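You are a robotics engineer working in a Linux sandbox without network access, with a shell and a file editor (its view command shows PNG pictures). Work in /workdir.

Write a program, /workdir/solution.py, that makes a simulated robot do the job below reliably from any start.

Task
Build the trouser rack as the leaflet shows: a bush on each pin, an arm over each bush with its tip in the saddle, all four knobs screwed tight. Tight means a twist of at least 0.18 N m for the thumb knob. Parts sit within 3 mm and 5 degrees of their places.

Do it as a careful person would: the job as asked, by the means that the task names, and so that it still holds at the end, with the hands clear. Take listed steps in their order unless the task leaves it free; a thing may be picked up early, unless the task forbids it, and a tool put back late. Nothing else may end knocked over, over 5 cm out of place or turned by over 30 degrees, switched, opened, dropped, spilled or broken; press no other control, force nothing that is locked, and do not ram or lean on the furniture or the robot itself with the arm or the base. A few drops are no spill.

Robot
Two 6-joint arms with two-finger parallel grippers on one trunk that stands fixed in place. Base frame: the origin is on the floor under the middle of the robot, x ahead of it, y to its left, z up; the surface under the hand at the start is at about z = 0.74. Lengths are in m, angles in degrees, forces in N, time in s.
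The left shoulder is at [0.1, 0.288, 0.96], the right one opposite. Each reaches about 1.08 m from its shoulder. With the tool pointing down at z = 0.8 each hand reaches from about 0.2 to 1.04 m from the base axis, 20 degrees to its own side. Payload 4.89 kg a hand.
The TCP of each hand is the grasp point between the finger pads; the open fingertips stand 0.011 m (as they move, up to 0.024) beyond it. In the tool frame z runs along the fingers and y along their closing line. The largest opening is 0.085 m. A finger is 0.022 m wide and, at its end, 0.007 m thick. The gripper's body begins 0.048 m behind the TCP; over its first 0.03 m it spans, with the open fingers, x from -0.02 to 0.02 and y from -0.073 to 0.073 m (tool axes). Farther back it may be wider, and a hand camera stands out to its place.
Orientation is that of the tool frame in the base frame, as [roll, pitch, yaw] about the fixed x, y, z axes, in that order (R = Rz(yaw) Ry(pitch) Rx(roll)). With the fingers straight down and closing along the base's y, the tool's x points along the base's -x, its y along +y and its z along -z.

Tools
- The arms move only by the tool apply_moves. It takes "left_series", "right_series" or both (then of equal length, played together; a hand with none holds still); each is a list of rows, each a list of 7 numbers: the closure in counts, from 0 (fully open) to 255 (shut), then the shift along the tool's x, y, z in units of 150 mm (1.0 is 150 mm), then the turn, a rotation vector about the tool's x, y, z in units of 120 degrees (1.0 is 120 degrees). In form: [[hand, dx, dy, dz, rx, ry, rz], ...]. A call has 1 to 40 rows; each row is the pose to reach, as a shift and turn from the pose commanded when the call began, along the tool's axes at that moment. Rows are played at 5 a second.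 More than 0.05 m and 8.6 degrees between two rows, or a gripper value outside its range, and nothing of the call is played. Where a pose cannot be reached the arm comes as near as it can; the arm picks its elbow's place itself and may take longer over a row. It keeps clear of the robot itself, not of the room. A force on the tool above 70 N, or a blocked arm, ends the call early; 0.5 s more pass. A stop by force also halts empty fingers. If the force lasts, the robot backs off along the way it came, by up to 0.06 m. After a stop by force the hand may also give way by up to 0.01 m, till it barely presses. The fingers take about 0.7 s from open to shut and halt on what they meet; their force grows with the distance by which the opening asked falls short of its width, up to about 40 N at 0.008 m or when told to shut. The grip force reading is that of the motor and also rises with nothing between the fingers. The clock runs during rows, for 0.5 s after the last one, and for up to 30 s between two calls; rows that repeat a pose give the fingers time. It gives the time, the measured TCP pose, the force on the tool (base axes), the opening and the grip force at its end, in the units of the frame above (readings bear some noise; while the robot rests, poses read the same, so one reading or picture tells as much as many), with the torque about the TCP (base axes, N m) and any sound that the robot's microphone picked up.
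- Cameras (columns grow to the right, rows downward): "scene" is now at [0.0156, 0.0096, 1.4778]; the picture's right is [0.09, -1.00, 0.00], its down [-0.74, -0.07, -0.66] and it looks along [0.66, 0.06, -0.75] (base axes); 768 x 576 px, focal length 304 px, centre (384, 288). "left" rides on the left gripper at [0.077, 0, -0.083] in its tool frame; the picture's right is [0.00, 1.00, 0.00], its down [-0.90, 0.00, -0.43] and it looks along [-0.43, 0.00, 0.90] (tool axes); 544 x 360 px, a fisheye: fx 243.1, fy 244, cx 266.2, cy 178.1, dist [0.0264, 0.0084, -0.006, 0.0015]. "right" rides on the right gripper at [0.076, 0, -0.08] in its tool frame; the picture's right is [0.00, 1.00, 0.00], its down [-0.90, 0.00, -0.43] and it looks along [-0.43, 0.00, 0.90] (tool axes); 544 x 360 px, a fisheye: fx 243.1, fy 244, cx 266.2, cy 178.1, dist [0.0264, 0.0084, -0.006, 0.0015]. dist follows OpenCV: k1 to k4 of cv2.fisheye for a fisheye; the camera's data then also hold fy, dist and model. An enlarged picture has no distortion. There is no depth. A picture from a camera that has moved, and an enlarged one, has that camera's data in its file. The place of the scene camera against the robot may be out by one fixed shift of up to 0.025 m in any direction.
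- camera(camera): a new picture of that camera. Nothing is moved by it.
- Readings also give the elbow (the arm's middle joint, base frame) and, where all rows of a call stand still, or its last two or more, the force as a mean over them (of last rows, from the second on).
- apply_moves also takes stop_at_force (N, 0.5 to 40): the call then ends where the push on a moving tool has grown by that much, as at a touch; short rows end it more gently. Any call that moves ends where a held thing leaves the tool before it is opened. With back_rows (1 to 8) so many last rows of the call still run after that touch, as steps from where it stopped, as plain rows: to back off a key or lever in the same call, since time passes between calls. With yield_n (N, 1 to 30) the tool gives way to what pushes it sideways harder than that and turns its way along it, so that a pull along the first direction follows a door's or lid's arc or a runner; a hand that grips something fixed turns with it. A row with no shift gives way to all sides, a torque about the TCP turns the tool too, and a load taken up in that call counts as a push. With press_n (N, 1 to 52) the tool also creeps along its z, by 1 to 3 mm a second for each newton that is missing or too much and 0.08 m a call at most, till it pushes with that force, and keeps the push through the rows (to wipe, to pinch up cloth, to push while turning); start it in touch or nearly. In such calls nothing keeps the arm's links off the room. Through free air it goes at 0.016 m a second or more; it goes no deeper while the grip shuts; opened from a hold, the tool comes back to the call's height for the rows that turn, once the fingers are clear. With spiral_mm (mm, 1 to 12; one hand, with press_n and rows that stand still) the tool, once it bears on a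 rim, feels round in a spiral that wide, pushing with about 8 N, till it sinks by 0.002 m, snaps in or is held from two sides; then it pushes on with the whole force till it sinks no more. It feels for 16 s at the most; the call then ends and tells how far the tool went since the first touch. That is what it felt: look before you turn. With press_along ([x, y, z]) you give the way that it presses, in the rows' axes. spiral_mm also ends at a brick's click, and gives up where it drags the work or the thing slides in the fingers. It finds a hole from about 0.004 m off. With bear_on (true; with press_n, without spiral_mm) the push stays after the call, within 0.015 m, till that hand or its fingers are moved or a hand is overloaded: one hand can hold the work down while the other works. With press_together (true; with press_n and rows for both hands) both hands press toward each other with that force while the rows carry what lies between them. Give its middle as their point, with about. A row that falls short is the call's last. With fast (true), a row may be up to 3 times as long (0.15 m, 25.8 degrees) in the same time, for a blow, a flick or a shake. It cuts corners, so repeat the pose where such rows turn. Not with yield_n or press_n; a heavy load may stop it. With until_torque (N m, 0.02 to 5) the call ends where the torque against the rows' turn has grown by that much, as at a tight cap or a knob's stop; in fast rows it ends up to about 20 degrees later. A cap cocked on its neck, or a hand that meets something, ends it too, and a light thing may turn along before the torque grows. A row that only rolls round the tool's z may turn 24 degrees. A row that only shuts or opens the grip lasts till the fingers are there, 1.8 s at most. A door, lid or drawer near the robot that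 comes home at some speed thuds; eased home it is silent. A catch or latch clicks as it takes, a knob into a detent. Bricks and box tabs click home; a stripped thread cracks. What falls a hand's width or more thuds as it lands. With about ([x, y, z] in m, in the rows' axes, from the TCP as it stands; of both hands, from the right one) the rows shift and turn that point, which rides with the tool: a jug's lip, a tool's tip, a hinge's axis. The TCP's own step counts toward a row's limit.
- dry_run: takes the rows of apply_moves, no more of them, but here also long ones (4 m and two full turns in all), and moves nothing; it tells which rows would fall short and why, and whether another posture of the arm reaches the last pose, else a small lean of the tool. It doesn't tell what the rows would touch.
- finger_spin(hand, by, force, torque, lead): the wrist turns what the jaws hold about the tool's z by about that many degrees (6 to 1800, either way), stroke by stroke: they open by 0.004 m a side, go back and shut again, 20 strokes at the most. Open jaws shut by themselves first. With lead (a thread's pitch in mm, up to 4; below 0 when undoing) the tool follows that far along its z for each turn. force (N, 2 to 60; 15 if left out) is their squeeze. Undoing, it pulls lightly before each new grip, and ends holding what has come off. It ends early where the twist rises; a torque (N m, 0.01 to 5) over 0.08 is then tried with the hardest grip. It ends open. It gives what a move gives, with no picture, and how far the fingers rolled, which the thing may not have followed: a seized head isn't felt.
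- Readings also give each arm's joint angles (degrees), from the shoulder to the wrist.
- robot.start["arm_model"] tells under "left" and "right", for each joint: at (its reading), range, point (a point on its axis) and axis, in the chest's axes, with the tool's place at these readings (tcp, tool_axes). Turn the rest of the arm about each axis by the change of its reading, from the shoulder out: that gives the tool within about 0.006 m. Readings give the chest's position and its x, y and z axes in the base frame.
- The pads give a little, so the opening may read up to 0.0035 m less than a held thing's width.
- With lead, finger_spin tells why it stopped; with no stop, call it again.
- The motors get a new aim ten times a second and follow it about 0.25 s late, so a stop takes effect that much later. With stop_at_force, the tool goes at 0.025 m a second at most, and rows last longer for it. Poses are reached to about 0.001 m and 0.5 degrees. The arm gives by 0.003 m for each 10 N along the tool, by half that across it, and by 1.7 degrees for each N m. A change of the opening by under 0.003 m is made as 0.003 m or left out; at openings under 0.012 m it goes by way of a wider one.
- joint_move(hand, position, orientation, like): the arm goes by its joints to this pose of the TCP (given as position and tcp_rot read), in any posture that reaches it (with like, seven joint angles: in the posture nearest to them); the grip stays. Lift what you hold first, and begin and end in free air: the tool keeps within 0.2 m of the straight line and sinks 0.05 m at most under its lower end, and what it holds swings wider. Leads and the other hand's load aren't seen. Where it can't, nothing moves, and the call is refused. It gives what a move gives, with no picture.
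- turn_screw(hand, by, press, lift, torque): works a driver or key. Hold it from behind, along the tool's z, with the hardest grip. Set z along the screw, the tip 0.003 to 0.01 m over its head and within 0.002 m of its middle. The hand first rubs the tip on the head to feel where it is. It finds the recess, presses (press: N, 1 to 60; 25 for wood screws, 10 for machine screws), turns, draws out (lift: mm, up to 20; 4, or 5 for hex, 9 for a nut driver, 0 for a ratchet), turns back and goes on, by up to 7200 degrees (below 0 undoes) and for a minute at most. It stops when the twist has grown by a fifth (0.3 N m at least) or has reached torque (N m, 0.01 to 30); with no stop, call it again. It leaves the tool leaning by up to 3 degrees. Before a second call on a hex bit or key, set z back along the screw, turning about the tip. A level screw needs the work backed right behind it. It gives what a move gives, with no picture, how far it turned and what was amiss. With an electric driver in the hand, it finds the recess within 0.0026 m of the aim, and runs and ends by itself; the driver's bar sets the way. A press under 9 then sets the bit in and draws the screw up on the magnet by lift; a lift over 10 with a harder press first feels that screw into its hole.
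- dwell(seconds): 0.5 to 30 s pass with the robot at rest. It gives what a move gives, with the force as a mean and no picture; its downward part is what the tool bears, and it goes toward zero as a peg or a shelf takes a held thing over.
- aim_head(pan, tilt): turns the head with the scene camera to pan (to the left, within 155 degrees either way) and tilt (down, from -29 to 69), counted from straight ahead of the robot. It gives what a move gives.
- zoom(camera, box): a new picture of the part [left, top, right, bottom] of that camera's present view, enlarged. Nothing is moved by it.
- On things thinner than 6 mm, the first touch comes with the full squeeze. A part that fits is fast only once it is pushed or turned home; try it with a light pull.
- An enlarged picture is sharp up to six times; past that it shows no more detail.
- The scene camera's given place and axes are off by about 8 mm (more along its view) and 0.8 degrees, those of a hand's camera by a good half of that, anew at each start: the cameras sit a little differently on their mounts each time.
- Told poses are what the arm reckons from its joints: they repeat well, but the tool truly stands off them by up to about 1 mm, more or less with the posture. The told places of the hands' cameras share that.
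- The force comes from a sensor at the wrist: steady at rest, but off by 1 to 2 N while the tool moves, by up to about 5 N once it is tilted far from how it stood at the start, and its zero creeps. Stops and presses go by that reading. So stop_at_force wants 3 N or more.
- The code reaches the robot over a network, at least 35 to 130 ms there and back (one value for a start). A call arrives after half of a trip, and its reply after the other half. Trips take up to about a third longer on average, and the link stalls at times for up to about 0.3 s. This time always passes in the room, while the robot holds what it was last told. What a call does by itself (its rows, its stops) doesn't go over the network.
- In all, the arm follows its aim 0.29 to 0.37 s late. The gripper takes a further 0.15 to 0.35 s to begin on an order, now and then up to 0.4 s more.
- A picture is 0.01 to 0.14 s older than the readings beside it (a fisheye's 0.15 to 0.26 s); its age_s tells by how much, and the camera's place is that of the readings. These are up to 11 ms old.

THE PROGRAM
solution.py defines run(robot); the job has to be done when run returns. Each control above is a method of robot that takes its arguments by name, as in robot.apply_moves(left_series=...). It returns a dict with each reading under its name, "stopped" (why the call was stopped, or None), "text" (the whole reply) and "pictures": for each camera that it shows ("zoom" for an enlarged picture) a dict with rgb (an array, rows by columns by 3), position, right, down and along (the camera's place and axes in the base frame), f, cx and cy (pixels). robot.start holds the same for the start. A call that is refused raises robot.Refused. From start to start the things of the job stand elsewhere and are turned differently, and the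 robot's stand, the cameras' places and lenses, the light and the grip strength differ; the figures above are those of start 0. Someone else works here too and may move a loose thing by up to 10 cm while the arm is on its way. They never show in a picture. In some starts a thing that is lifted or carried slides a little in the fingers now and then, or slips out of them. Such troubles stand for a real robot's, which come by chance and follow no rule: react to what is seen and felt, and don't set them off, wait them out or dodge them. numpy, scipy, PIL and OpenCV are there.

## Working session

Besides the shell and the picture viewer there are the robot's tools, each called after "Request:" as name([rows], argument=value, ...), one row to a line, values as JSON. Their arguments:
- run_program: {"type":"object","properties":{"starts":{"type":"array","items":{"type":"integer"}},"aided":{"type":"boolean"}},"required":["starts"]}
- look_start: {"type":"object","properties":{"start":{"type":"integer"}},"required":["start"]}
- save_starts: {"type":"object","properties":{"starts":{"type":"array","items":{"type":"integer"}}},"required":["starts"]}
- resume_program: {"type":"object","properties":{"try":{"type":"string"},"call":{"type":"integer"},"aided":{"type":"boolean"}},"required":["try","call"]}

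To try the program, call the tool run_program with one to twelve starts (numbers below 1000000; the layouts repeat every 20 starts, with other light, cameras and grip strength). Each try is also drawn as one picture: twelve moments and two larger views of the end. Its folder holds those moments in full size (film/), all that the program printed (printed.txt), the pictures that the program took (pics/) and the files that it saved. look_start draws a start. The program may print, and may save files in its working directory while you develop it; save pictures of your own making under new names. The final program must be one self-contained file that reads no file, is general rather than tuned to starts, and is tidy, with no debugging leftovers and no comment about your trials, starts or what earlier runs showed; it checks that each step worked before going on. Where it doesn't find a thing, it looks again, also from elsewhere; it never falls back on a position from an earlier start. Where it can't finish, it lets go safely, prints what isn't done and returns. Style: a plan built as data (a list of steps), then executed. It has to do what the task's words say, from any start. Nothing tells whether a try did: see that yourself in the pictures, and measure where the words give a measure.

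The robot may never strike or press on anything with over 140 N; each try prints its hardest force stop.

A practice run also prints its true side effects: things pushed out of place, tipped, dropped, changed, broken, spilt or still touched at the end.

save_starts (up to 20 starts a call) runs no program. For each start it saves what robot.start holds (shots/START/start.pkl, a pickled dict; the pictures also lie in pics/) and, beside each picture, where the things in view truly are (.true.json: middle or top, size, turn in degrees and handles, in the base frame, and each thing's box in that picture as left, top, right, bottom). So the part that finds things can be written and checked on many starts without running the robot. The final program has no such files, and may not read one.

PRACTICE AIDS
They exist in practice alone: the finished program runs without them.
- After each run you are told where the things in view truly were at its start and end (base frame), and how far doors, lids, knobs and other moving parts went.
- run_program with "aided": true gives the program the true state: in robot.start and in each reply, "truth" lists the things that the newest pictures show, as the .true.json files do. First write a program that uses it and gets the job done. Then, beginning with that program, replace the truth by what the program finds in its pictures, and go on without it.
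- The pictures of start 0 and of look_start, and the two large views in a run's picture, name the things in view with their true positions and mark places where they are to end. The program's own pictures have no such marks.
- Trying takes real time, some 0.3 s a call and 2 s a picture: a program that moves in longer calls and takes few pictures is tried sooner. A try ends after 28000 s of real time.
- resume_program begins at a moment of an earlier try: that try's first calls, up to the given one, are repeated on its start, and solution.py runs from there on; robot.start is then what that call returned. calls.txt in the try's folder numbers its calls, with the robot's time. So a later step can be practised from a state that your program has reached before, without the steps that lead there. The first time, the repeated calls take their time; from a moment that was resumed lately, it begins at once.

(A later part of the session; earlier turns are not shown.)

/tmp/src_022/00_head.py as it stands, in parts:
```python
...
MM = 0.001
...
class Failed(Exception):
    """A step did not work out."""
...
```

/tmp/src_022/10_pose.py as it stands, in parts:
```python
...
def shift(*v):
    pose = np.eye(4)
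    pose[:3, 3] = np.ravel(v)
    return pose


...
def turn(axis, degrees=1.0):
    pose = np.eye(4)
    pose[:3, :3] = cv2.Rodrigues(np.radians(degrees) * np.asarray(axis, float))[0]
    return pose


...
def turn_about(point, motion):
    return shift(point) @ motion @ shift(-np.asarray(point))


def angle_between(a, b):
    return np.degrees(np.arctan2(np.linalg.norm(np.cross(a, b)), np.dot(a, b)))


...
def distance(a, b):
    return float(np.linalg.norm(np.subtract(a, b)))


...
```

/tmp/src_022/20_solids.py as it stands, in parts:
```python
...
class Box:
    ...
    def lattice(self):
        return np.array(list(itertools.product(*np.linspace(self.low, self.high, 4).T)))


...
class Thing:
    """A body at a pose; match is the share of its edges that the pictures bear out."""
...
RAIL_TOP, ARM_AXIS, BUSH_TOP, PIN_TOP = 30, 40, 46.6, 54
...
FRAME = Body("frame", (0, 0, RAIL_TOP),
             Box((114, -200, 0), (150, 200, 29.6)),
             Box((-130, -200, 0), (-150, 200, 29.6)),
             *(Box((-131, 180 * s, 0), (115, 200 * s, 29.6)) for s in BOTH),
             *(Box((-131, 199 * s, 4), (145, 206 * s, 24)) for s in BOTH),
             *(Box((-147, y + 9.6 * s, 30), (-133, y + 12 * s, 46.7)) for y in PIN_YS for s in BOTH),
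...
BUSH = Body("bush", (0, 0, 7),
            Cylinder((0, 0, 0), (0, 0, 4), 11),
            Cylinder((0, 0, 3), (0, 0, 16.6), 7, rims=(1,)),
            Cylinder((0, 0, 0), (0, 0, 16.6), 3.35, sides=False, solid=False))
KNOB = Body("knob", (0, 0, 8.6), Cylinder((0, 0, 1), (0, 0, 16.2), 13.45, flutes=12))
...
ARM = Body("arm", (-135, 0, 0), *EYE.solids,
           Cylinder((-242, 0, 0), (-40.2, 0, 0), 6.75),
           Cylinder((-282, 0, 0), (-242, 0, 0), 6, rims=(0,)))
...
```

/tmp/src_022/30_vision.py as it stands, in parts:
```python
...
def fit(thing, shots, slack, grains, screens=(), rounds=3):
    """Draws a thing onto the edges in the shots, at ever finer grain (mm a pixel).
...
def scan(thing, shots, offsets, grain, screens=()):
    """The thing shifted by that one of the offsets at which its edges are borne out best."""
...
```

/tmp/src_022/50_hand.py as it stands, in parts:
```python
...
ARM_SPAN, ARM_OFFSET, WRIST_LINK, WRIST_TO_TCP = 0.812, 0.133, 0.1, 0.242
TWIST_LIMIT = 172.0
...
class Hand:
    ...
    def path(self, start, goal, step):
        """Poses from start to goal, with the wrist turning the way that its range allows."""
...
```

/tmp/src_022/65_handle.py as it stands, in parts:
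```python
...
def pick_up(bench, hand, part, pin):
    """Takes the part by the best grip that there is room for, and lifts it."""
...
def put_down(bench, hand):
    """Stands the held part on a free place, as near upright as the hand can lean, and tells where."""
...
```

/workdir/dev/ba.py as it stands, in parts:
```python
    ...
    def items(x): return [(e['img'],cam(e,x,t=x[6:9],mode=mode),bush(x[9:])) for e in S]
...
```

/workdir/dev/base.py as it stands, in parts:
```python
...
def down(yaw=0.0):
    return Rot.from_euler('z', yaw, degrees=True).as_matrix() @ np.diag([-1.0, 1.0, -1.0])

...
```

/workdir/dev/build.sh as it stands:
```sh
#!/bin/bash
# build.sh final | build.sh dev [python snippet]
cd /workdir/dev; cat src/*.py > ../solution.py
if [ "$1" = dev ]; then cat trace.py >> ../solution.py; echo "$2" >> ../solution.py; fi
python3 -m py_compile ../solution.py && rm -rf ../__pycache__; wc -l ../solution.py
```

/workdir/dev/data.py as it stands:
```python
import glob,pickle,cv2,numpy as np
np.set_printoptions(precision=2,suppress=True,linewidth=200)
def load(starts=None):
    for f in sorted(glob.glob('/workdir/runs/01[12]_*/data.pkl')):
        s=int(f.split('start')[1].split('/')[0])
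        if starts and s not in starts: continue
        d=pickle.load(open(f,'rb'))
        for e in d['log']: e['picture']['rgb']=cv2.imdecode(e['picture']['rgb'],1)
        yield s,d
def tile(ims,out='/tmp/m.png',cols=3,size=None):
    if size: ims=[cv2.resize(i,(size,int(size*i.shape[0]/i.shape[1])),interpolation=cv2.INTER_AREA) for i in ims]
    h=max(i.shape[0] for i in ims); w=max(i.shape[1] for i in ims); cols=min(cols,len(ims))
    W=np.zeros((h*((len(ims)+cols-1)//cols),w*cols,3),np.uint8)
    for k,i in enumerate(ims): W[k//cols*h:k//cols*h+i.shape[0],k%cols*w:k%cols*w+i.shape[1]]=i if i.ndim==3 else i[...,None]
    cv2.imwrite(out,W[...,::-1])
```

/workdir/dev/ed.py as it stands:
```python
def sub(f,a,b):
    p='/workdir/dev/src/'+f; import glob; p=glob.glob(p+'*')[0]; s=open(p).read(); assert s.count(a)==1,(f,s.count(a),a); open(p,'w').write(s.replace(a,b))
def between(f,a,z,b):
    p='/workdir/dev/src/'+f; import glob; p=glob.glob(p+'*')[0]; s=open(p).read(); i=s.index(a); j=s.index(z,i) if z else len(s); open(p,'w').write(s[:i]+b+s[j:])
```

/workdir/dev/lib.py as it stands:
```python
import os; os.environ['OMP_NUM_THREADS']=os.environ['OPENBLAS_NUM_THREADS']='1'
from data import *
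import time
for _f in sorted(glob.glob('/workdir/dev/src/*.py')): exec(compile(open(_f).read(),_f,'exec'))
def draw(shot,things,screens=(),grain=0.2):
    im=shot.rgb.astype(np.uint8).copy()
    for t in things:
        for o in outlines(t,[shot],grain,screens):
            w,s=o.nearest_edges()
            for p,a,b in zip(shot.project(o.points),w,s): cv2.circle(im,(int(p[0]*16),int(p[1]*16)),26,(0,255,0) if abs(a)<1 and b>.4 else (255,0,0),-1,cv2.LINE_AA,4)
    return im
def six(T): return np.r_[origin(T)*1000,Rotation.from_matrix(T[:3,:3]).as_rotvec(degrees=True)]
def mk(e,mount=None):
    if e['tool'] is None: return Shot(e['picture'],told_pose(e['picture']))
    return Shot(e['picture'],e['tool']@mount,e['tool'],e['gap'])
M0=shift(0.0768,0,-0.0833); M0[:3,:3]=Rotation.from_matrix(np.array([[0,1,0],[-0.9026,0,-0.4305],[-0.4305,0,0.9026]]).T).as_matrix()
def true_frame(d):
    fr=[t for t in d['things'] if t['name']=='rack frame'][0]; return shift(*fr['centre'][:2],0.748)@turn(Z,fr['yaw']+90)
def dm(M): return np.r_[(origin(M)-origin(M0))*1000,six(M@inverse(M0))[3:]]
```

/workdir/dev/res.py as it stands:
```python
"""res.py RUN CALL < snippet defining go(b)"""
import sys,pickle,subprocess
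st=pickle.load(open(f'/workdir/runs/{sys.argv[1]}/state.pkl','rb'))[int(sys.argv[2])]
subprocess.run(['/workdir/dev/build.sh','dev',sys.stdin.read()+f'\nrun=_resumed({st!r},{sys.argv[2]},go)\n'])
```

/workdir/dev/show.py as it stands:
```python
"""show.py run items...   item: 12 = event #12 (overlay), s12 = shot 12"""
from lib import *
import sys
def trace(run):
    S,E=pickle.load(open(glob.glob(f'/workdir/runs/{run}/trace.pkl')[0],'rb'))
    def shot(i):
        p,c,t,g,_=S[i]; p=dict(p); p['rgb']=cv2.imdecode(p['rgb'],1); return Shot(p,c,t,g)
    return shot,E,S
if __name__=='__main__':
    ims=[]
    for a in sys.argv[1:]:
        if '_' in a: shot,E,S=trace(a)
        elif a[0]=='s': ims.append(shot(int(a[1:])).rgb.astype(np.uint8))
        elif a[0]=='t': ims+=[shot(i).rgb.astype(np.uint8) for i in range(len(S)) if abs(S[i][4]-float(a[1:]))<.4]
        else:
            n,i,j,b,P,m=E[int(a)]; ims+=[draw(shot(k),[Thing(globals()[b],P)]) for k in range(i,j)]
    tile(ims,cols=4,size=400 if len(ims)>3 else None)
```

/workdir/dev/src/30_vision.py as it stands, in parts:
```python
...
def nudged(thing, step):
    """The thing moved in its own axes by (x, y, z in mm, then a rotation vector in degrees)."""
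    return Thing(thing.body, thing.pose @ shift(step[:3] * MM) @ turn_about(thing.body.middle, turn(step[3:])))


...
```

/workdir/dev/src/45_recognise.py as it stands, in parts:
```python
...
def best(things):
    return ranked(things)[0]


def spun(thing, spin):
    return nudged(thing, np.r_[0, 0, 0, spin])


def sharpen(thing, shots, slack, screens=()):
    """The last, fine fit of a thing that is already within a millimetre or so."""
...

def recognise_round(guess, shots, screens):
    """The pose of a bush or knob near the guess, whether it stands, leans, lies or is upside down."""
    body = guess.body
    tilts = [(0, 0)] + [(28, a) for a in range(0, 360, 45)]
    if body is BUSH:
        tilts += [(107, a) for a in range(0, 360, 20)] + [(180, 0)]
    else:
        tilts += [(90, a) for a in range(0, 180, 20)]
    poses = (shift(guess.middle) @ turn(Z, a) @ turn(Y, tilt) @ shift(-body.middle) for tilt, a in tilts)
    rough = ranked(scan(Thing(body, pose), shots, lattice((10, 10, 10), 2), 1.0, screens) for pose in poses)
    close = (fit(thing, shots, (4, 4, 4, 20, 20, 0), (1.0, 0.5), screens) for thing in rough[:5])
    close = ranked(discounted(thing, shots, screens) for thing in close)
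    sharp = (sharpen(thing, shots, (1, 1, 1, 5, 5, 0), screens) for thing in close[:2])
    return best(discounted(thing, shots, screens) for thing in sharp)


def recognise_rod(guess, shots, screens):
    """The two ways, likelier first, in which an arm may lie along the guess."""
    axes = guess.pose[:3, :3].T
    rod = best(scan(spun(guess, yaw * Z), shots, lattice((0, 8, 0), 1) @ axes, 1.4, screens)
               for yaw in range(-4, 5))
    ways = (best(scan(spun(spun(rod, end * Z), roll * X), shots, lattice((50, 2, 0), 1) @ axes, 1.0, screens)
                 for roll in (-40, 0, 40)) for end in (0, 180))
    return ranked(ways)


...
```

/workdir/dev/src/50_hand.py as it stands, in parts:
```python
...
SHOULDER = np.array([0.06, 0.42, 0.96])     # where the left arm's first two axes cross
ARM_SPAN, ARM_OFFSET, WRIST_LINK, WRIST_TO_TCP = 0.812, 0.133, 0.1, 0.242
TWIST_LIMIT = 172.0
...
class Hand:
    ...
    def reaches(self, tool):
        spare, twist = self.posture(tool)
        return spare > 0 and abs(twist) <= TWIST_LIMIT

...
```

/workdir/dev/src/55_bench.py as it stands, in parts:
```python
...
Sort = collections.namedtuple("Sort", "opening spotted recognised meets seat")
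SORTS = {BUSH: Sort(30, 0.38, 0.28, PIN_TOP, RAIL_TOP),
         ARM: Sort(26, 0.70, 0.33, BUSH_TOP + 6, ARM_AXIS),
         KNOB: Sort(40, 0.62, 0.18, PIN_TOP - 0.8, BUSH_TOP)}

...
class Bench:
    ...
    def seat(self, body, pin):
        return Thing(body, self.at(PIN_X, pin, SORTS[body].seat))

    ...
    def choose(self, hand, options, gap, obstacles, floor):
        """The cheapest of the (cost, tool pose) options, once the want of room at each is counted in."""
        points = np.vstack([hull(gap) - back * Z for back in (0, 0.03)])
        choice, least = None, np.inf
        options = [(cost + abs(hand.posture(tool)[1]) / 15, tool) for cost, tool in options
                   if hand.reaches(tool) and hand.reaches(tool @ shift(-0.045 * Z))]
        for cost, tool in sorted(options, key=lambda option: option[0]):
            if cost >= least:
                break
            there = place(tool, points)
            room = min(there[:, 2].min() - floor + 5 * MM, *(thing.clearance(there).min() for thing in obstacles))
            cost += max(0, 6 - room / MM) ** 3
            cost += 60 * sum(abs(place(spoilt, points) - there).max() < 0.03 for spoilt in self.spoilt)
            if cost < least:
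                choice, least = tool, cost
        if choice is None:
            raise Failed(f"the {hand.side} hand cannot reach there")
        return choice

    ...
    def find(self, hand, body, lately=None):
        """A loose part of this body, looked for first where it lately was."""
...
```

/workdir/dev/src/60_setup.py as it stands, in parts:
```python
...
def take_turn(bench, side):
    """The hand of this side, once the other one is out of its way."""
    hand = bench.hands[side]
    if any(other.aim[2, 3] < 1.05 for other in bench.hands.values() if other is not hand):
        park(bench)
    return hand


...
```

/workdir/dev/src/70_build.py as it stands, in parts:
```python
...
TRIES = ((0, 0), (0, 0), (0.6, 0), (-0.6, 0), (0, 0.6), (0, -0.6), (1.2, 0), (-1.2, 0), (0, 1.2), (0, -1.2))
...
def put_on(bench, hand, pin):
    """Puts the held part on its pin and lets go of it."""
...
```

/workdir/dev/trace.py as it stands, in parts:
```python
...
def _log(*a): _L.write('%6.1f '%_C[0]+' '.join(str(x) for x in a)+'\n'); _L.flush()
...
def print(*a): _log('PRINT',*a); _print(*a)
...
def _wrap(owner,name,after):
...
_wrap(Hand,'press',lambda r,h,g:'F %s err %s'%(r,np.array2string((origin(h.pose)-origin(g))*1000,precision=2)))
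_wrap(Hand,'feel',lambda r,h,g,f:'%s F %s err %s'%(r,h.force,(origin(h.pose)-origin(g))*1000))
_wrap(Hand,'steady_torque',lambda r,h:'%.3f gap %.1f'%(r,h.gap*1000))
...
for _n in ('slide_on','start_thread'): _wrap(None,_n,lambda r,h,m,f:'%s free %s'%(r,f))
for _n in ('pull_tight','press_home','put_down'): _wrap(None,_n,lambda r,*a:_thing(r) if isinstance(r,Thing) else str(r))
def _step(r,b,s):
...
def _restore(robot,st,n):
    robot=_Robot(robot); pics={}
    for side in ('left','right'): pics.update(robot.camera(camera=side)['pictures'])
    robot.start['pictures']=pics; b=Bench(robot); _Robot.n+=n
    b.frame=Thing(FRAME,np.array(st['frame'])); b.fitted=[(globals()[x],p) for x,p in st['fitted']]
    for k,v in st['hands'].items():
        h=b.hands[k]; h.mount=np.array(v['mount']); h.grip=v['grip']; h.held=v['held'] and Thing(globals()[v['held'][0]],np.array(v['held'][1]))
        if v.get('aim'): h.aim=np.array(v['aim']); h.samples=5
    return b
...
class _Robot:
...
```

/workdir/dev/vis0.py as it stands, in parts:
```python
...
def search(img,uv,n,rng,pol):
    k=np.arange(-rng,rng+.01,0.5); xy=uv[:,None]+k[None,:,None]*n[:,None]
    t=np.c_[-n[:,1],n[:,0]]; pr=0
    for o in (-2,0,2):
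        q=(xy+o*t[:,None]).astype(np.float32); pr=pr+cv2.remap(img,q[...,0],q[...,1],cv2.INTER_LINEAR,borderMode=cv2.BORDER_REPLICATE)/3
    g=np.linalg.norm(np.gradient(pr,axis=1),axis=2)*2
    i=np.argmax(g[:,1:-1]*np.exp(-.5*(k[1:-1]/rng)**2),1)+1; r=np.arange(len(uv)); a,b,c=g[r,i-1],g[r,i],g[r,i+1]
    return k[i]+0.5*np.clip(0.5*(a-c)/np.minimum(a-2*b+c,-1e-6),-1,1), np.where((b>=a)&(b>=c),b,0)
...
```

```bash
cd /workdir/dev; cat > stats.py <<'E'
"""stats.py RUNGLOB: match statistics"""
import glob,re,numpy as np,collections,sys
D=collections.defaultdict(list)
for d in sorted(glob.glob(f'/workdir/runs/{sys.argv[1]}_*')):
    for l in open(d+'/log.txt'):
        m=re.search(r'(examine) #\d+ (\w+) .* m (\S+)',l)
        if m: D[m[1],m[2]].append(float(m[3]))
        m=re.search(r'gauge #\d+ \[\s*(\S+).* gap (\S+) m (\S+)',l)
        if m: D['gauge','knob' if float(m[2])>20 else 'arm' if abs(float(m[1]))>30 else 'bush'].append(float(m[3]))
        m=re.search(r'sight #\d+ (\w+) .* m (\S+)',l)
        if m: D['sight',m[1]].append(float(m[2]))
        m=re.search(r'===== (spot|find) the frame True \[.*?\] (\S+)',l)
        if m: D['frame',m[1]].append(float(m[2]))
for k,v in sorted(D.items()): v=np.sort(v); print(*k,len(v),*v[:12],'med',np.median(v).round(2))
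E
python3 stats.py 019; cat > t_rec2.py <<'E'
from lib import *
MS=pickle.load(open('mounts.pkl','rb')); rng=np.random.default_rng(0)
for s,d in load():
  F=Thing(FRAME,true_frame(d)); rows={}
  for side in ('left','right'):
    for n,b in (('bush',BUSH),('knob',KNOB)):
        B=[e for e in d['log'] if e['tag']==n and e['side']==side]
        for k in range(0,len(B),3):
            t=B[k]['thing']; shots=[mk(e,MS[s,side]) for e in B[k:k+3]]; c=np.array(t['centre']); t0=time.time()
            f=recognise_round(Thing(b,shift(*(c[:2]+rng.uniform(-.005,.005,2)),.748)),shots,[F])
            rows.setdefault(n,[]).append('%.2f d%.0f t%.0f/%s'%(f.match,distance(f.middle,c)/MM,angle_between(f.axis,Z),t.get('tilt')))
  print(s,*rows['bush'],'|',*rows['knob'],sep=' | ')
E
python3 t_rec2.py; nproc
```

```text
examine arm 30 0.2 0.5 0.53 0.56 0.56 0.58 0.58 0.58 0.59 0.59 0.62 0.64 med 0.66
examine bush 25 0.69 0.7 0.7 0.7 0.71 0.72 0.73 0.74 0.76 0.76 0.77 0.77 med 0.78
examine knob 16 0.38 0.44 0.44 0.44 0.44 0.45 0.45 0.45 0.45 0.46 0.46 0.46 med 0.45
frame find 3 0.54 0.57 0.6 med 0.57
frame spot 3 0.33 0.59 0.63 med 0.59
gauge arm 99 0.62 0.65 0.65 0.66 0.67 0.68 0.68 0.68 0.69 0.69 0.69 0.69 med 0.74
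gauge bush 24 0.63 0.69 0.7 0.71 0.71 0.74 0.74 0.75 0.75 0.75 0.75 0.76 med 0.76
gauge knob 9 0.37 0.39 0.41 0.42 0.43 0.43 0.43 0.44 0.46 med 0.43
sight bush 30 0.25 0.26 0.26 0.27 0.29 0.68 0.72 0.72 0.73 0.75 0.75 0.75 med 0.75
sight pin 19 0.43 0.44 0.45 0.45 0.47 0.47 0.47 0.48 0.48 0.51 0.53 0.54 med 0.51
4 | 0.68 d1 t0/0 | 0.67 d1 t0/0 | 0.78 d1 t0/0 | 0.79 d1 t0/0 | | | 0.37 d1 t0/0 | 0.56 d1 t32/32 | 0.55 d1 t29/29 | 0.60 d1 t0/0
1 | 0.77 d0 t0/0 | 0.79 d0 t0/0 | 0.79 d1 t0/0 | 0.78 d1 t0/0 | | | 0.56 d2 t0/0 | 0.60 d1 t28/28 | 0.55 d1 t0/0 | 0.20 d3 t30/0
13 | 0.78 d2 t30/30 | 0.79 d0 t0/0 | 0.79 d1 t0/0 | 0.77 d1 t0/0 | | | 0.58 d2 t0/0 | 0.62 d2 t0/0 | 0.56 d0 t1/0 | 0.58 d0 t1/0
14 | 0.73 d1 t0/0 | 0.48 d1 t0/0 | 0.81 d0 t0/0 | 0.81 d1 t0/0 | | | 0.54 d1 t0/0 | 0.54 d0 t0/0 | 0.62 d1 t0/0 | 0.63 d1 t0/0
17 | 0.76 d1 t0/0 | 0.83 d1 t33/33 | 0.81 d1 t31/31 | 0.80 d0 t0/0 | | | 0.57 d3 t0/0 | 0.57 d2 t1/0 | 0.59 d2 t0/0 | 0.58 d2 t0/0
5 | 0.74 d1 t0/0 | 0.75 d1 t0/0 | 0.83 d1 t0/0 | 0.81 d1 t0/0 | | | 0.54 d1 t0/0 | 0.57 d2 t0/0 | 0.61 d1 t0/0 | 0.59 d1 t0/0
7 | 0.70 d1 t31/32 | 0.72 d1 t30/30 | 0.79 d1 t30/30 | 0.82 d1 t28/28 | | | 0.49 d2 t0/0 | 0.50 d2 t0/0 | 0.57 d1 t22/23 | 0.51 d2 t0/0
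8 | 0.79 d1 t0/0 | 0.79 d1 t0/0 | 0.78 d1 t0/0 | 0.78 d0 t0/0 | | | 0.57 d2 t0/0 | 0.59 d3 t0/0 | 0.53 d1 t33/33 | 0.57 d1 t0/0
9 | 0.73 d1 t0/0 | 0.75 d1 t0/0 | 0.74 d1 t0/0 | 0.76 d1 t0/0 | | | 0.54 d2 t0/0 | 0.55 d2 t0/0 | 0.21 d2 t30/0 | 0.56 d1 t0/0
2
```

```bash
cd /workdir/dev; cat > /tmp/t.py <<'E'
import sys; sys.path.insert(0,'/workdir/dev')
from lib import *
MS=pickle.load(open('mounts.pkl','rb')); ims=[]
for s,d in load([1,9]):
    F=Thing(FRAME,true_frame(d)); side='right'
    B=[e for e in d['log'] if e['tag']=='knob' and e['side']==side]; k=3 if s==1 else 0
    t=B[k]['thing']; shots=[mk(e,MS[s,side]) for e in B[k:k+3]]; c=np.array(t['centre']); print(s,t['centre'],t.get('tilt'))
    g=Thing(KNOB,shift(*c[:2],.748)); f=recognise_round(g,shots,[F]); print(f.match,(f.middle-c)*1000,angle_between(f.axis,Z))
    r=scan(g,shots,lattice((10,10,10),2),1.0,[F]); q=fit(r,shots,(4,4,4,20,20,0),(1,.5),[F]); z=sharpen(q,shots,(1,1,1,5,5,0),[F])
    for x in (r,q,z): print('  ',round(x.match,2),((x.middle-c)*1000).round(1),round(angle_between(x.axis,Z),1))
    ims+=[draw(sh,[q]) for sh in shots]
tile(ims,cols=3,size=400)
E
python3 /tmp/t.py
```

```text
1 [0.678, -0.279, 0.756] 0
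0.19509951979933282 [ 0.78 -1.08  2.38] 29.95932524761756
   0.34 [0.  0.  0.6] 0.0
   0.39 [-0.4  0.2  1.3] 11.5
   0.55 [-0.4 -0.2  0.8] 0.3
9 [0.668, -0.32, 0.756] 0
0.5648629923207976 [ 0.08 -0.14  0.32] 0.4319615856738759
   0.35 [0.  0.  0.6] 0.0
   0.34 [ 0.1  0.3 -0.2] 8.9
   0.56 [ 0.1 -0.1  0.3] 0.4
```

View /tmp/m.png

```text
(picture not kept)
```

```bash
cd /workdir/dev; python3 - <<'E'
from ed import *
between('45','def recognise_round(','def recognise_rod(','''def recognise_round(guess, shots, screens):
    """The pose of a bush or knob near the guess, whether it stands, leans, lies or is upside down."""
    body = guess.body
    tilts = [(0, 0)] + [(28, a) for a in range(0, 360, 45)]
    if body is BUSH:
        tilts += [(107, a) for a in range(0, 360, 20)] + [(180, 0)]
    else:
        tilts += [(90, a) for a in range(0, 180, 20)]
    poses = (shift(guess.middle) @ turn(Z, a) @ turn(Y, tilt) @ turn(Z, flute) @ shift(-body.middle)
             for tilt, a in tilts for flute in ((0, 15) if body is KNOB else (0,)))
    rough = ranked(scan(Thing(body, pose), shots, lattice((10, 10, 10), 2), 1.0, screens) for pose in poses)
    close = (fit(thing, shots, (4, 4, 4, 20, 20, 8 * (body is KNOB)), (1.0, 0.5), screens) for thing in rough[:6])
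    sharp = []
    for thing in ranked(discounted(thing, shots, screens) for thing in close):
        sharp.append(discounted(sharpen(thing, shots, (1, 1, 1, 5, 5, 0), screens), shots, screens))
        if len(sharp) > 1 and best(sharp).match > 0.45:
            break
    return best(sharp)


''')
sub('55','''SORTS = {BUSH: Sort(30, 0.38, 0.28, PIN_TOP, RAIL_TOP),
         ARM: Sort(26, 0.70, 0.33, BUSH_TOP + 6, ARM_AXIS),
         KNOB: Sort(40, 0.62, 0.18, PIN_TOP - 0.8, BUSH_TOP)}''','''SORTS = {BUSH: Sort(30, 0.38, 0.42, PIN_TOP, RAIL_TOP),
         ARM: Sort(26, 0.70, 0.38, BUSH_TOP + 6, ARM_AXIS),
         KNOB: Sort(40, 0.62, 0.28, PIN_TOP - 0.8, BUSH_TOP)}''')
sub('55','''            if cost < least:
                choice, least = tool, cost
        if choice is None:
            raise Failed(f"the {hand.side} hand cannot reach there")''','''            if cost < least and room > -2 * MM:
                choice, least = tool, cost
        if choice is None:
            raise Failed(f"the {hand.side} hand has no room or reach there")''')
E
time python3 t_rec2.py
```

```text
4 | 0.68 d1 t0/0 | 0.67 d1 t0/0 | 0.78 d1 t0/0 | 0.79 d1 t0/0 | | | 0.37 d1 t0/0 | 0.56 d1 t32/32 | 0.56 d1 t28/29 | 0.60 d1 t0/0
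1 | 0.77 d0 t0/0 | 0.79 d0 t0/0 | 0.79 d1 t0/0 | 0.78 d1 t0/0 | | | 0.56 d2 t0/0 | 0.60 d1 t28/28 | 0.55 d1 t0/0 | 0.54 d1 t0/0
13 | 0.78 d2 t30/30 | 0.79 d0 t0/0 | 0.79 d1 t0/0 | 0.77 d1 t0/0 | | | 0.59 d2 t0/0 | 0.62 d2 t0/0 | 0.56 d0 t1/0 | 0.58 d0 t1/0
14 | 0.73 d1 t0/0 | 0.48 d1 t0/0 | 0.81 d0 t0/0 | 0.81 d1 t0/0 | | | 0.54 d1 t0/0 | 0.54 d0 t0/0 | 0.62 d1 t0/0 | 0.63 d1 t0/0
17 | 0.76 d1 t0/0 | 0.83 d1 t33/33 | 0.81 d1 t31/31 | 0.80 d0 t0/0 | | | 0.57 d3 t0/0 | 0.57 d2 t1/0 | 0.59 d2 t0/0 | 0.58 d2 t0/0
5 | 0.74 d1 t0/0 | 0.75 d1 t0/0 | 0.83 d1 t0/0 | 0.81 d1 t0/0 | | | 0.54 d1 t0/0 | 0.57 d2 t0/0 | 0.61 d1 t0/0 | 0.59 d1 t0/0
7 | 0.70 d1 t31/32 | 0.72 d1 t30/30 | 0.79 d1 t30/30 | 0.82 d1 t28/28 | | | 0.49 d2 t0/0 | 0.50 d2 t0/0 | 0.58 d1 t22/23 | 0.51 d2 t0/0
8 | 0.79 d1 t0/0 | 0.79 d1 t0/0 | 0.78 d1 t0/0 | 0.78 d0 t0/0 | | | 0.57 d2 t0/0 | 0.59 d3 t0/0 | 0.53 d1 t33/33 | 0.57 d1 t0/0
9 | 0.73 d1 t0/0 | 0.75 d1 t0/0 | 0.74 d1 t0/0 | 0.76 d1 t0/0 | | | 0.54 d2 t0/0 | 0.55 d2 t0/0 | 0.56 d0 t0/0 | 0.56 d1 t0/0
real	2m14.925s
user	2m14.412s
sys	0m3.914s
```

```bash
cd /workdir/dev; python3 - <<'E'
from ed import *
sub('45','''            break
    return best(sharp)
''','''            break
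    return right_way_up(best(sharp), guess, shots) if body is KNOB else best(sharp)
''')
sub('45','''def recognise_round(''','''def right_way_up(knob, guess, shots):
    """A knob's outline is the same either way up; only its foot has a hole."""
    return max((knob, spun(knob, 180 * X)), key=lambda way: way.axis @ guess.axis)


def recognise_round(''')
E
grep "=====" ../runs/022_start101/log.txt | cut -c1-150; grep -n "PRINT\|examine.*knob" ../runs/022_start101/log.txt | cut -c1-150
```

```text
   7.6 carry_out ===== spot the frame True [517.9 -33.9 748.    0.    0.    0.7] 0.56 real 35 call 4
  22.7 carry_out ===== see the right hand's fingers True [ 5.51  0.86 -2.93 -0.    0.    0.  ] real 44 call 6
  32.6 carry_out ===== see the left hand's fingers True [ 3.89 -2.65 -1.94 -0.   -0.   -0.  ] real 51 call 9
  38.5 carry_out ===== find the frame True [531.6 -36.3 748.    0.    0.    0.3] 0.57 real 60 call 13
  87.1 carry_out ===== put the bush on the outer left pin True  real 114 call 44
 136.1 carry_out ===== put the bush on the inner left pin True  real 172 call 75
 190.8 carry_out ===== put the bush on the outer right pin True  real 228 call 107
 240.3 carry_out ===== put the bush on the inner right pin True  real 281 call 138
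 261.0 carry_out ===== true up the right camera True [ 5.5   0.69 -3.03 -0.22  0.18  0.21] real 300 call 148
 288.7 carry_out ===== true up the left camera True [ 3.61 -2.58 -1.53 -0.2  -0.12 -0.05] real 323 call 159
 367.1 carry_out ===== put the arm on the outer left pin True  real 442 call 209
 438.5 carry_out ===== put the arm on the inner left pin True  real 559 call 258
 510.6 carry_out ===== put the arm on the outer right pin True  real 681 call 304
 580.4 carry_out ===== put the arm on the inner right pin True  real 816 call 350
 642.4 carry_out ===== put the knob on the outer left pin True  real 922 call 384
 729.8 carry_out ===== put the knob on the inner left pin True  real 1053 call 433
 795.9 carry_out ===== put the knob on the outer right pin True  real 1164 call 469
 856.6 carry_out ===== put the knob on the inner right pin True  real 1259 call 503
 864.2 carry_out ===== take the hands clear True  real 1263 call 504
144: 598.3 examine #50 knob [109.8 250.3  -0.3] tilt 0.2 hd 45.0 m 0.57 | truth d[-0.7 -0.4  1.3] t0
155: 642.4 examine #54 knob [132.4 134.4  52.2] tilt 0.1 hd -12.5 m 0.69 | truth d[-0.2 -0.1  0.7] t0
158: 656.5 examine #55 knob [174.5 238.7  -2.1] tilt 27.6 hd -60.0 m 0.58 | truth d[-0.4  0.1  0.5] t28
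166: 685.2 examine #57 knob [  0.5 289.6  -0.2] tilt 0.2 hd 2.1 m 0.58 | truth d[-0.4 -0.7  1.4] t0
177: 729.8 examine #61 knob [132.3  44.6  52. ] tilt 0.1 hd -178.3 m 0.70 | truth d[-0.8  0.   0.5] t0
180: 750.3 examine #62 knob [ 139.9 -244.6    0.1] tilt 0.1 hd -11.0 m 0.59 | truth d[0.  0.1 1.6] t0
193: 795.9 examine #66 knob [ 131.8 -135.2   52.1] tilt 0.1 hd 136.6 m 0.64 | truth d[-0.3  0.1  0.7] t0
196: 809.9 examine #67 knob [  32.5 -247.5    0.2] tilt 0.1 hd 45.3 m 0.58 | truth d[-0.1 -0.3  1.7] t0
208: 856.6 examine #71 knob [132.1 -44.7  52.4] tilt 0.1 hd 138.0 m 0.64 | truth d[-0.2  0.   1. ] t0
211: 864.2 PRINT The rack is built: four bushes, four arms, four knobs screwed tight.
```

```bash
cd /workdir/dev; python3 - <<'E'
s=open('trace.py').read()
s=s.replace("b.fitted=[(globals()[x],p) for x,p in st['fitted']]\n","b.fitted=[(globals()[x],p) for x,p in st['fitted']]; b.squared=any(x is ARM for x,p in b.fitted)\n")
s=s.replace("_wrap(Hand,'feel',lambda r,h,g,f:","_wrap(Hand,'feel',lambda r,h,g,f,*a:").replace("('pull_tight','press_home','put_down')","('pull_tight','press_home','put_down','lay_tip')")
open('trace.py','w').write(s)
E
python3 res.py 022_start101 350 <<'E'
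def go(b):
    h=take_turn(b,'left')
    k=spun(b.find(h,KNOB),180*X)
    for _ in range(3):
        pick_up(b,h,k,135); k=b.find(h,KNOB,put_down(b,h))
        if k.axis[2]>.9: break
    _log('FLIPPED call',_Robot.n)
    pick_up(b,h,k,135)
    globals()['TRIES']=TRIES[:2]
    try: put_on(b,h,135); b.find(h,KNOB,b.seat(KNOB,135))
    except Failed as e: print(e)
E
```

```text
1506 ../solution.py
```

Request:
resume_program(try="022_start101", call=350, aided=true)

```text
start 101: the program crashed; ended at 677 s after 53 calls; force stops 0; side effects: none; picture: runs/023_start101/film.png
truly, at the start (base frame, m): rack frame middle [0.532, -0.034, 0.775], turned -90.0 degrees; nylon bush middle [0.488, 0.404, 0.756], turned -5.0 degrees; trouser arm middle [0.53, 0.281, 0.762], turned -90.0 degrees; nylon bush middle [0.486, 0.215, 0.756], turned -90.0 degrees; trouser arm middle [0.53, 0.346, 0.762], turned -90.0 degrees; nylon bush middle [0.446, -0.285, 0.756], turned -94.0 degrees; trouser arm middle [0.533, -0.349, 0.762], turned -90.0 degrees; nylon bush middle [0.437, -0.459, 0.756], turned -63.0 degrees; trouser arm middle [0.533, -0.414, 0.762], turned -90.0 degrees; thumb knob middle [0.708, 0.205, 0.754], turned 21.0 degrees; thumb knob middle [0.636, 0.216, 0.756], turned -90.0 degrees; thumb knob middle [0.568, -0.284, 0.756], turned -90.0 degrees; thumb knob middle [0.678, -0.279, 0.756], turned -176.0 degrees; cream work board middle [0.532, -0.034, 0.748], turned -90.0 degrees; rack leaflet middle [0.888, -0.477, 0.873], turned -94.0 degrees; white lounge t-shirt middle [0.838, -0.132, 0.784], its own corners (two of the hem, then the upper outer ends) [[0.932, -0.124, 0.743], [0.828, -0.15, 0.742], [0.919, -0.003, 0.752], [0.907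, -0.192, 0.741]], the middle of its top edge [0.728, -0.1, 0.745], 12% lying open
truly, at the end (base frame, m): rack frame middle [0.532, -0.034, 0.775], turned -90.0 degrees; nylon bush middle [0.664, 0.101, 0.786], turned -35.0 degrees; trouser arm middle [0.53, 0.01, 0.788], turned -90.0 degrees; nylon bush middle [0.664, 0.011, 0.786], turned -104.0 degrees; trouser arm middle [0.529, 0.1, 0.788], turned -90.0 degrees; nylon bush middle [0.665, -0.079, 0.786], turned -80.0 degrees; trouser arm middle [0.53, -0.08, 0.788], turned -90.0 degrees; nylon bush middle [0.665, -0.169, 0.786], turned -34.0 degrees; trouser arm middle [0.53, -0.169, 0.788], turned -90.0 degrees; thumb knob middle [0.464, 0.301, 0.756], turned 10.0 degrees; thumb knob middle [0.524, 0.254, 0.762], turned -101.0 degrees; thumb knob middle [0.568, -0.284, 0.756], turned -90.0 degrees; thumb knob middle [0.678, -0.279, 0.756], turned -176.0 degrees; cream work board middle [0.532, -0.034, 0.748], turned -90.0 degrees; olive lounge shorts middle [0.849, 0.185, 0.77], its own corners (two of the hem, then the upper outer ends) [[0.898, 0.176, 0.741], [0.894, 0.287, 0.741], [0.777, 0.31, 0.744], [0.752, 0.168, 0.743]], the middle of its top edge [0.826, 0.266, 0.741], 19% lying open
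Traceback (most recent call last):
  File "solution.py", line 1471, in run
    try: f(_restore(robot,st,n))
         ~^^^^^^^^^^^^^^^^^^^^^^
  File "solution.py", line 1497, in go
    pick_up(b,h,k,135); k=b.find(h,KNOB,put_down(b,h))
                                        ~~~~~~~~^^^^^
  File "solution.py", line 1428, in g
    n=len(_S); r=f(*a,**k); out=after(r,*a)
                 ~^^^^^^^^
  File "solution.py", line 1134, in put_down
    release(hand, opening)
    ~~~~~~~^^^^^^^^^^^^^^^
  File "solution.py", line 1111, in release
    hand.move(hand.aim @ shift(-0.045 * Z), step=0.015)
    ~~~~~~~~~^^^^^^^^^^^^^^^^^^^^^^^^^^^^^^^^^^^^^^^^^^
  File "solution.py", line 696, in move
    raise Failed(f"the {self.side} hand did not get to its place ({stopped or 'it fell short'})")
<run_path>.Failed: the left hand did not get to its place (it fell short)
```

```bash
cd /workdir/dev; cut -c1-220 ../runs/023_start101/log.txt | head -30; tail -4 ../runs/023_start101/calls.txt | cut -c1-250
```

```text
 588.1 survey s0 k[ 98 251]1.15 k[172 237]1.11
 597.2 examine #0 knob [109.8 250.4  -0.2] tilt 0.2 hd -45.0 m 0.57 | truth d[-0.7 -0.3  1.4] t0
 597.2 choose [100.4 253.2  25.4] yaw -15 lean [ -8. -29.] room 11.4 floor 1.3
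 606.6 feel False F [ 0.7  0.2 -0.5] err [0.4 0.4 0.2]
 610.0 gauge #1 [-3.36 -0.04 12.21] axis [ 29.3  -0.1 -31.4] gap 26.7 m 0.55 | truth d[-0.5 -0.4  1.2] t0
 610.0 choose [  3.8 289.3  32. ] yaw -10 lean [ 6. 32.] room 33.2 floor 8.9
 616.0 feel False F [-1.5  0.5  3.6] err [-0.  -0.1  0.7]
 618.5 put_down knob [ -0.  289.9  19.6] tilt 117.6 hd -63.1 m 0.55 | truth d[-96.8  32.2 -30.5] t0
 626.6 examine #2 knob [  7.3 288.6  13.7] tilt 90.0 hd 80.2 m 0.00 | truth d[-0.3 -0.7  0.7] t90
 632.1 survey s9 k[ -3 291]1.21 k[173 236]1.12
 640.6 examine #3 knob [  7.3 288.6  13.9] tilt 89.8 hd 95.6 m 0.00 | truth d[-0.3 -0.7  0.9] t90
 645.4 survey s13 k[ -3 291]1.22 k[173 237]1.08
 654.7 examine #4 knob [177.8 238.2  -2.1] tilt 27.6 hd 3.5 m 0.58 | truth d[-0.4 -0.   0.5] t28
 654.7 choose [174.3 237.5  23.6] yaw 2 lean [  2. -22.] room 7.0 floor 7.3
 664.0 feel False F [-0.1  1.   1.8] err [-0.3 -0.   0.6]
 667.3 gauge #5 [ 6.7   0.2  27.05] axis [-49.6  -0.2 -13.9] gap 26.7 m 0.50 | truth d[-0.6 -0.5  0.1] t27
 667.3 choose [-69.1 340.8  29.2] yaw -5 lean [ -3. -33.] room 37.5 floor 6.2
 674.0 STOP call 401 stopped in row 8 (left hand): the force on the tool changed by as much as was asked; the commanded pose now lies on the row's line, as far along as the tool got
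 674.0 feel True F [1.  0.4 0.2] err [-0.2 -0.7  1.5]
 676.9 TEXT left hand out of reach, approached as far as the arm can: row 4 (row 4: the arm would meet the robot's body; short by 0.014 m and 0.0 degrees)
 676.9 Traceback (most recent call last):
  File "solution.py", line 1471, in run
    try: f(_restore(robot,st,n))
         ~^^^^^^^^^^^^^^^^^^^^^^
  File "solution.py", line 1497, in go
    pick_up(b,h,k,135); k=b.find(h,KNOB,put_down(b,h))
                                        ~~~~~~~~^^^^^
  File "solution.py", line 1428, in g
    n=len(_S); r=f(*a,**k); out=after(r,*a)
                 ~^^^^^^^^
400 671.5 s apply_moves
401 674.0 s apply_moves
402 675.5 s apply_moves
403 676.9 s apply_moves
```

```bash
cd /workdir/dev; python3 - <<'E'
from ed import *
sub('30','''    return Thing(thing.body, thing.pose @ shift(step[:3] * MM) @ turn_about(thing.body.middle, turn(step[3:])))''','''    motion = shift(step[:3] * MM) @ turn_about(thing.body.middle, turn(step[3:]))
    return Thing(thing.body, thing.pose @ motion, thing.match)''')
sub('50','''        return spare > 0 and abs(twist) <= TWIST_LIMIT''','''        return 0 < spare < ARM_SPAN - ARM_FOLDED and abs(twist) <= TWIST_LIMIT''')
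sub('50','''ARM_SPAN, ARM_OFFSET, WRIST_LINK, WRIST_TO_TCP = 0.812, 0.133, 0.1, 0.242''','''ARM_SPAN, ARM_FOLDED = 0.812, 0.19          # from there to the wrist, at the most and at the least
ARM_OFFSET, WRIST_LINK, WRIST_TO_TCP = 0.133, 0.1, 0.242''')
E
cat > /tmp/flip.py <<'E'
def go(b):
    h=take_turn(b,'left')
    k=spun(b.find(h,KNOB),180*X)
    for _ in range(3):
        pick_up(b,h,k,135); k=b.find(h,KNOB,put_down(b,h))
        if k.axis[2]>.9: break
    _log('FLIPPED call',_Robot.n)
    pick_up(b,h,k,135)
    globals()['TRIES']=TRIES[:2]
    try: put_on(b,h,135); b.find(h,KNOB,b.seat(KNOB,135))
    except Failed as e: print(e)
E
python3 res.py 022_start101 350 < /tmp/flip.py
```

```text
1508 ../solution.py
```

Request:
resume_program(try="022_start101", call=350, aided=true)

```text
start 101: the program ran to its end; ended at 669 s after 50 calls; force stops 0; side effects: none; picture: runs/024_start101/film.png
truly, at the start (base frame, m): rack frame middle [0.532, -0.034, 0.775], turned -90.0 degrees; nylon bush middle [0.488, 0.404, 0.756], turned -5.0 degrees; trouser arm middle [0.53, 0.281, 0.762], turned -90.0 degrees; nylon bush middle [0.486, 0.215, 0.756], turned -90.0 degrees; trouser arm middle [0.53, 0.346, 0.762], turned -90.0 degrees; nylon bush middle [0.446, -0.285, 0.756], turned -94.0 degrees; trouser arm middle [0.533, -0.349, 0.762], turned -90.0 degrees; nylon bush middle [0.437, -0.459, 0.756], turned -63.0 degrees; trouser arm middle [0.533, -0.414, 0.762], turned -90.0 degrees; thumb knob middle [0.708, 0.205, 0.754], turned 21.0 degrees; thumb knob middle [0.636, 0.216, 0.756], turned -90.0 degrees; thumb knob middle [0.568, -0.284, 0.756], turned -90.0 degrees; thumb knob middle [0.678, -0.279, 0.756], turned -176.0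 degrees; cream work board middle [0.532, -0.034, 0.748], turned -90.0 degrees; rack leaflet middle [0.888, -0.477, 0.873], turned -94.0 degrees; white lounge t-shirt middle [0.838, -0.132, 0.784], its own corners (two of the hem, then the upper outer ends) [[0.932, -0.124, 0.743], [0.828, -0.15, 0.742], [0.919, -0.003, 0.752], [0.907, -0.192, 0.741]], the middle of its top edge [0.728, -0.1, 0.745], 12% lying open
truly, at the end (base frame, m): rack frame middle [0.532, -0.034, 0.775], turned -90.0 degrees; nylon bush middle [0.664, 0.101, 0.786], turned -35.0 degrees; trouser arm middle [0.53, 0.01, 0.788], turned -90.0 degrees; nylon bush middle [0.664, 0.011, 0.786], turned -104.0 degrees; trouser arm middle [0.529, 0.1, 0.788], turned -90.0 degrees; nylon bush middle [0.665, -0.079, 0.786], turned -80.0 degrees; trouser arm middle [0.53, -0.08, 0.788], turned -90.0 degrees; nylon bush middle [0.665, -0.169, 0.786], turned -34.0 degrees; trouser arm middle [0.53, -0.169, 0.788], turned -90.0 degrees; thumb knob middle [0.708, 0.205, 0.754], turned 21.0 degrees; thumb knob middle [0.591, 0.212, 0.756], turned -110.0 degrees; thumb knob middle [0.568, -0.284, 0.756], turned -90.0 degrees; thumb knob middle [0.678, -0.279, 0.756], turned -176.0 degrees; olive lounge shorts middle [0.849, 0.185, 0.77], its own corners (two of the hem, then the upper outer ends) [[0.898, 0.176, 0.741], [0.894, 0.287, 0.741], [0.777, 0.31, 0.744], [0.752, 0.168, 0.743]], the middle of its top edge [0.826, 0.266, 0.741], 19% lying open; cream work board middle [0.532, -0.034, 0.748], turned -90.0 degrees; white lounge t-shirt middle [0.838, -0.132, 0.784], its own corners (two of the hem, then the upper outer ends) [[0.932, -0.124, 0.743], [0.828, -0.15, 0.742], [0.919, -0.003, 0.752],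 [0.907, -0.192, 0.741]], the middle of its top edge [0.728, -0.1, 0.745], 12% lying open
the left hand did not get to its place (stopped in row 8 (left hand): the held thing left the tool; the commanded pose is now the measured one)
```

```bash
cd /workdir/dev; grep -v STOP ../runs/024_start101/log.txt | cut -c1-160 | head -50
```

```text
 588.1 survey s0 k[ 98 251]1.14 k[172 237]1.10
 597.2 examine #0 knob [109.8 250.3  -0. ] tilt 0.2 hd -45.0 m 0.58 | truth d[-0.6 -0.4  1.5] t0
 597.2 choose [100.4 253.1  25.6] yaw -15 lean [ -8. -29.] room 11.3 floor 1.3
 606.6 feel False F [ 0.7  0.3 -0.4] err [-0.1  0.1  0.3]
 609.7 gauge #1 [-3.59  0.01 12.43] axis [ 29.2  -0.  -31.3] gap 26.7 m 0.53 | truth d[-0.6 -0.1  1. ] t0
 609.7 choose [  3.7 289.3  32.3] yaw -10 lean [ 6. 32.] room 33.5 floor 9.3
 615.8 feel False F [-1.4  0.4  2.8] err [ 0.5 -0.3  0.7]
 618.5 put_down knob [  0.4 289.8  19.6] tilt 117.6 hd -62.7 m 0.53 | truth d[-96.3  32.1 -30.5] t0
 626.5 examine #2 knob [  7.7 288.4  13.9] tilt 90.0 hd 81.5 m 0.48 | truth d[-0.  -0.   0.8] t90
 626.5 choose [-10.4 291.9  30.9] yaw -10 lean [ -5. -30.] room 31.7 floor 7.5
 635.8 feel False F [0.6 0.3 0. ] err [-0.1  0.5 -0.2]
 639.0 gauge #3 [-7.16  0.01 24.09] axis [60.4  0.3 -0.2] gap 27.2 m 0.62 | truth d[-0.8 -0.1  1. ] t90
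 639.0 choose [  7.1 289.9  29.6] yaw 1 lean [-1. 33.] room 34.6 floor 6.6
 645.5 feel False F [-1.6  0.7  4.5] err [0.6 0.2 1.4]
 648.0 put_down knob [  0.6 290.2   6. ] tilt 0.0 hd -178.8 m 0.62 | truth d[ 23.3  -3.9 -36.5] t90
 655.8 examine #4 knob [  1.3 290.2  -0. ] tilt 0.1 hd 1.2 m 0.58 | truth d[-0.9  0.2  1.5] t180
 655.8 FLIPPED call 393
 655.8 choose [  1.3 290.3  26.2] yaw 1 lean [-0.  0.] room 40.3 floor 3.5
 663.4 feel False F [-0.5  0.2  0.4] err [ 0.1 -0.2 -0.1]
 666.7 gauge #5 [ 1.09  0.05 25.64] axis [-4.6  0.3 -0.4] gap 26.7 m 0.47 | truth d[-0.7 -0.   1. ] t180
 666.7 choose [131.  135.1  72.2] yaw -13 lean [-1. -5.] room 8.8 floor 49.8
 668.9 PRINT the left hand did not get to its place (stopped in row 8 (left hand): the held thing left the tool; the commanded pose is now the measured one)
```

```bash
cd /workdir/dev; python3 show.py 024_start101 2 3 4 5
```

```text
(no output)
```

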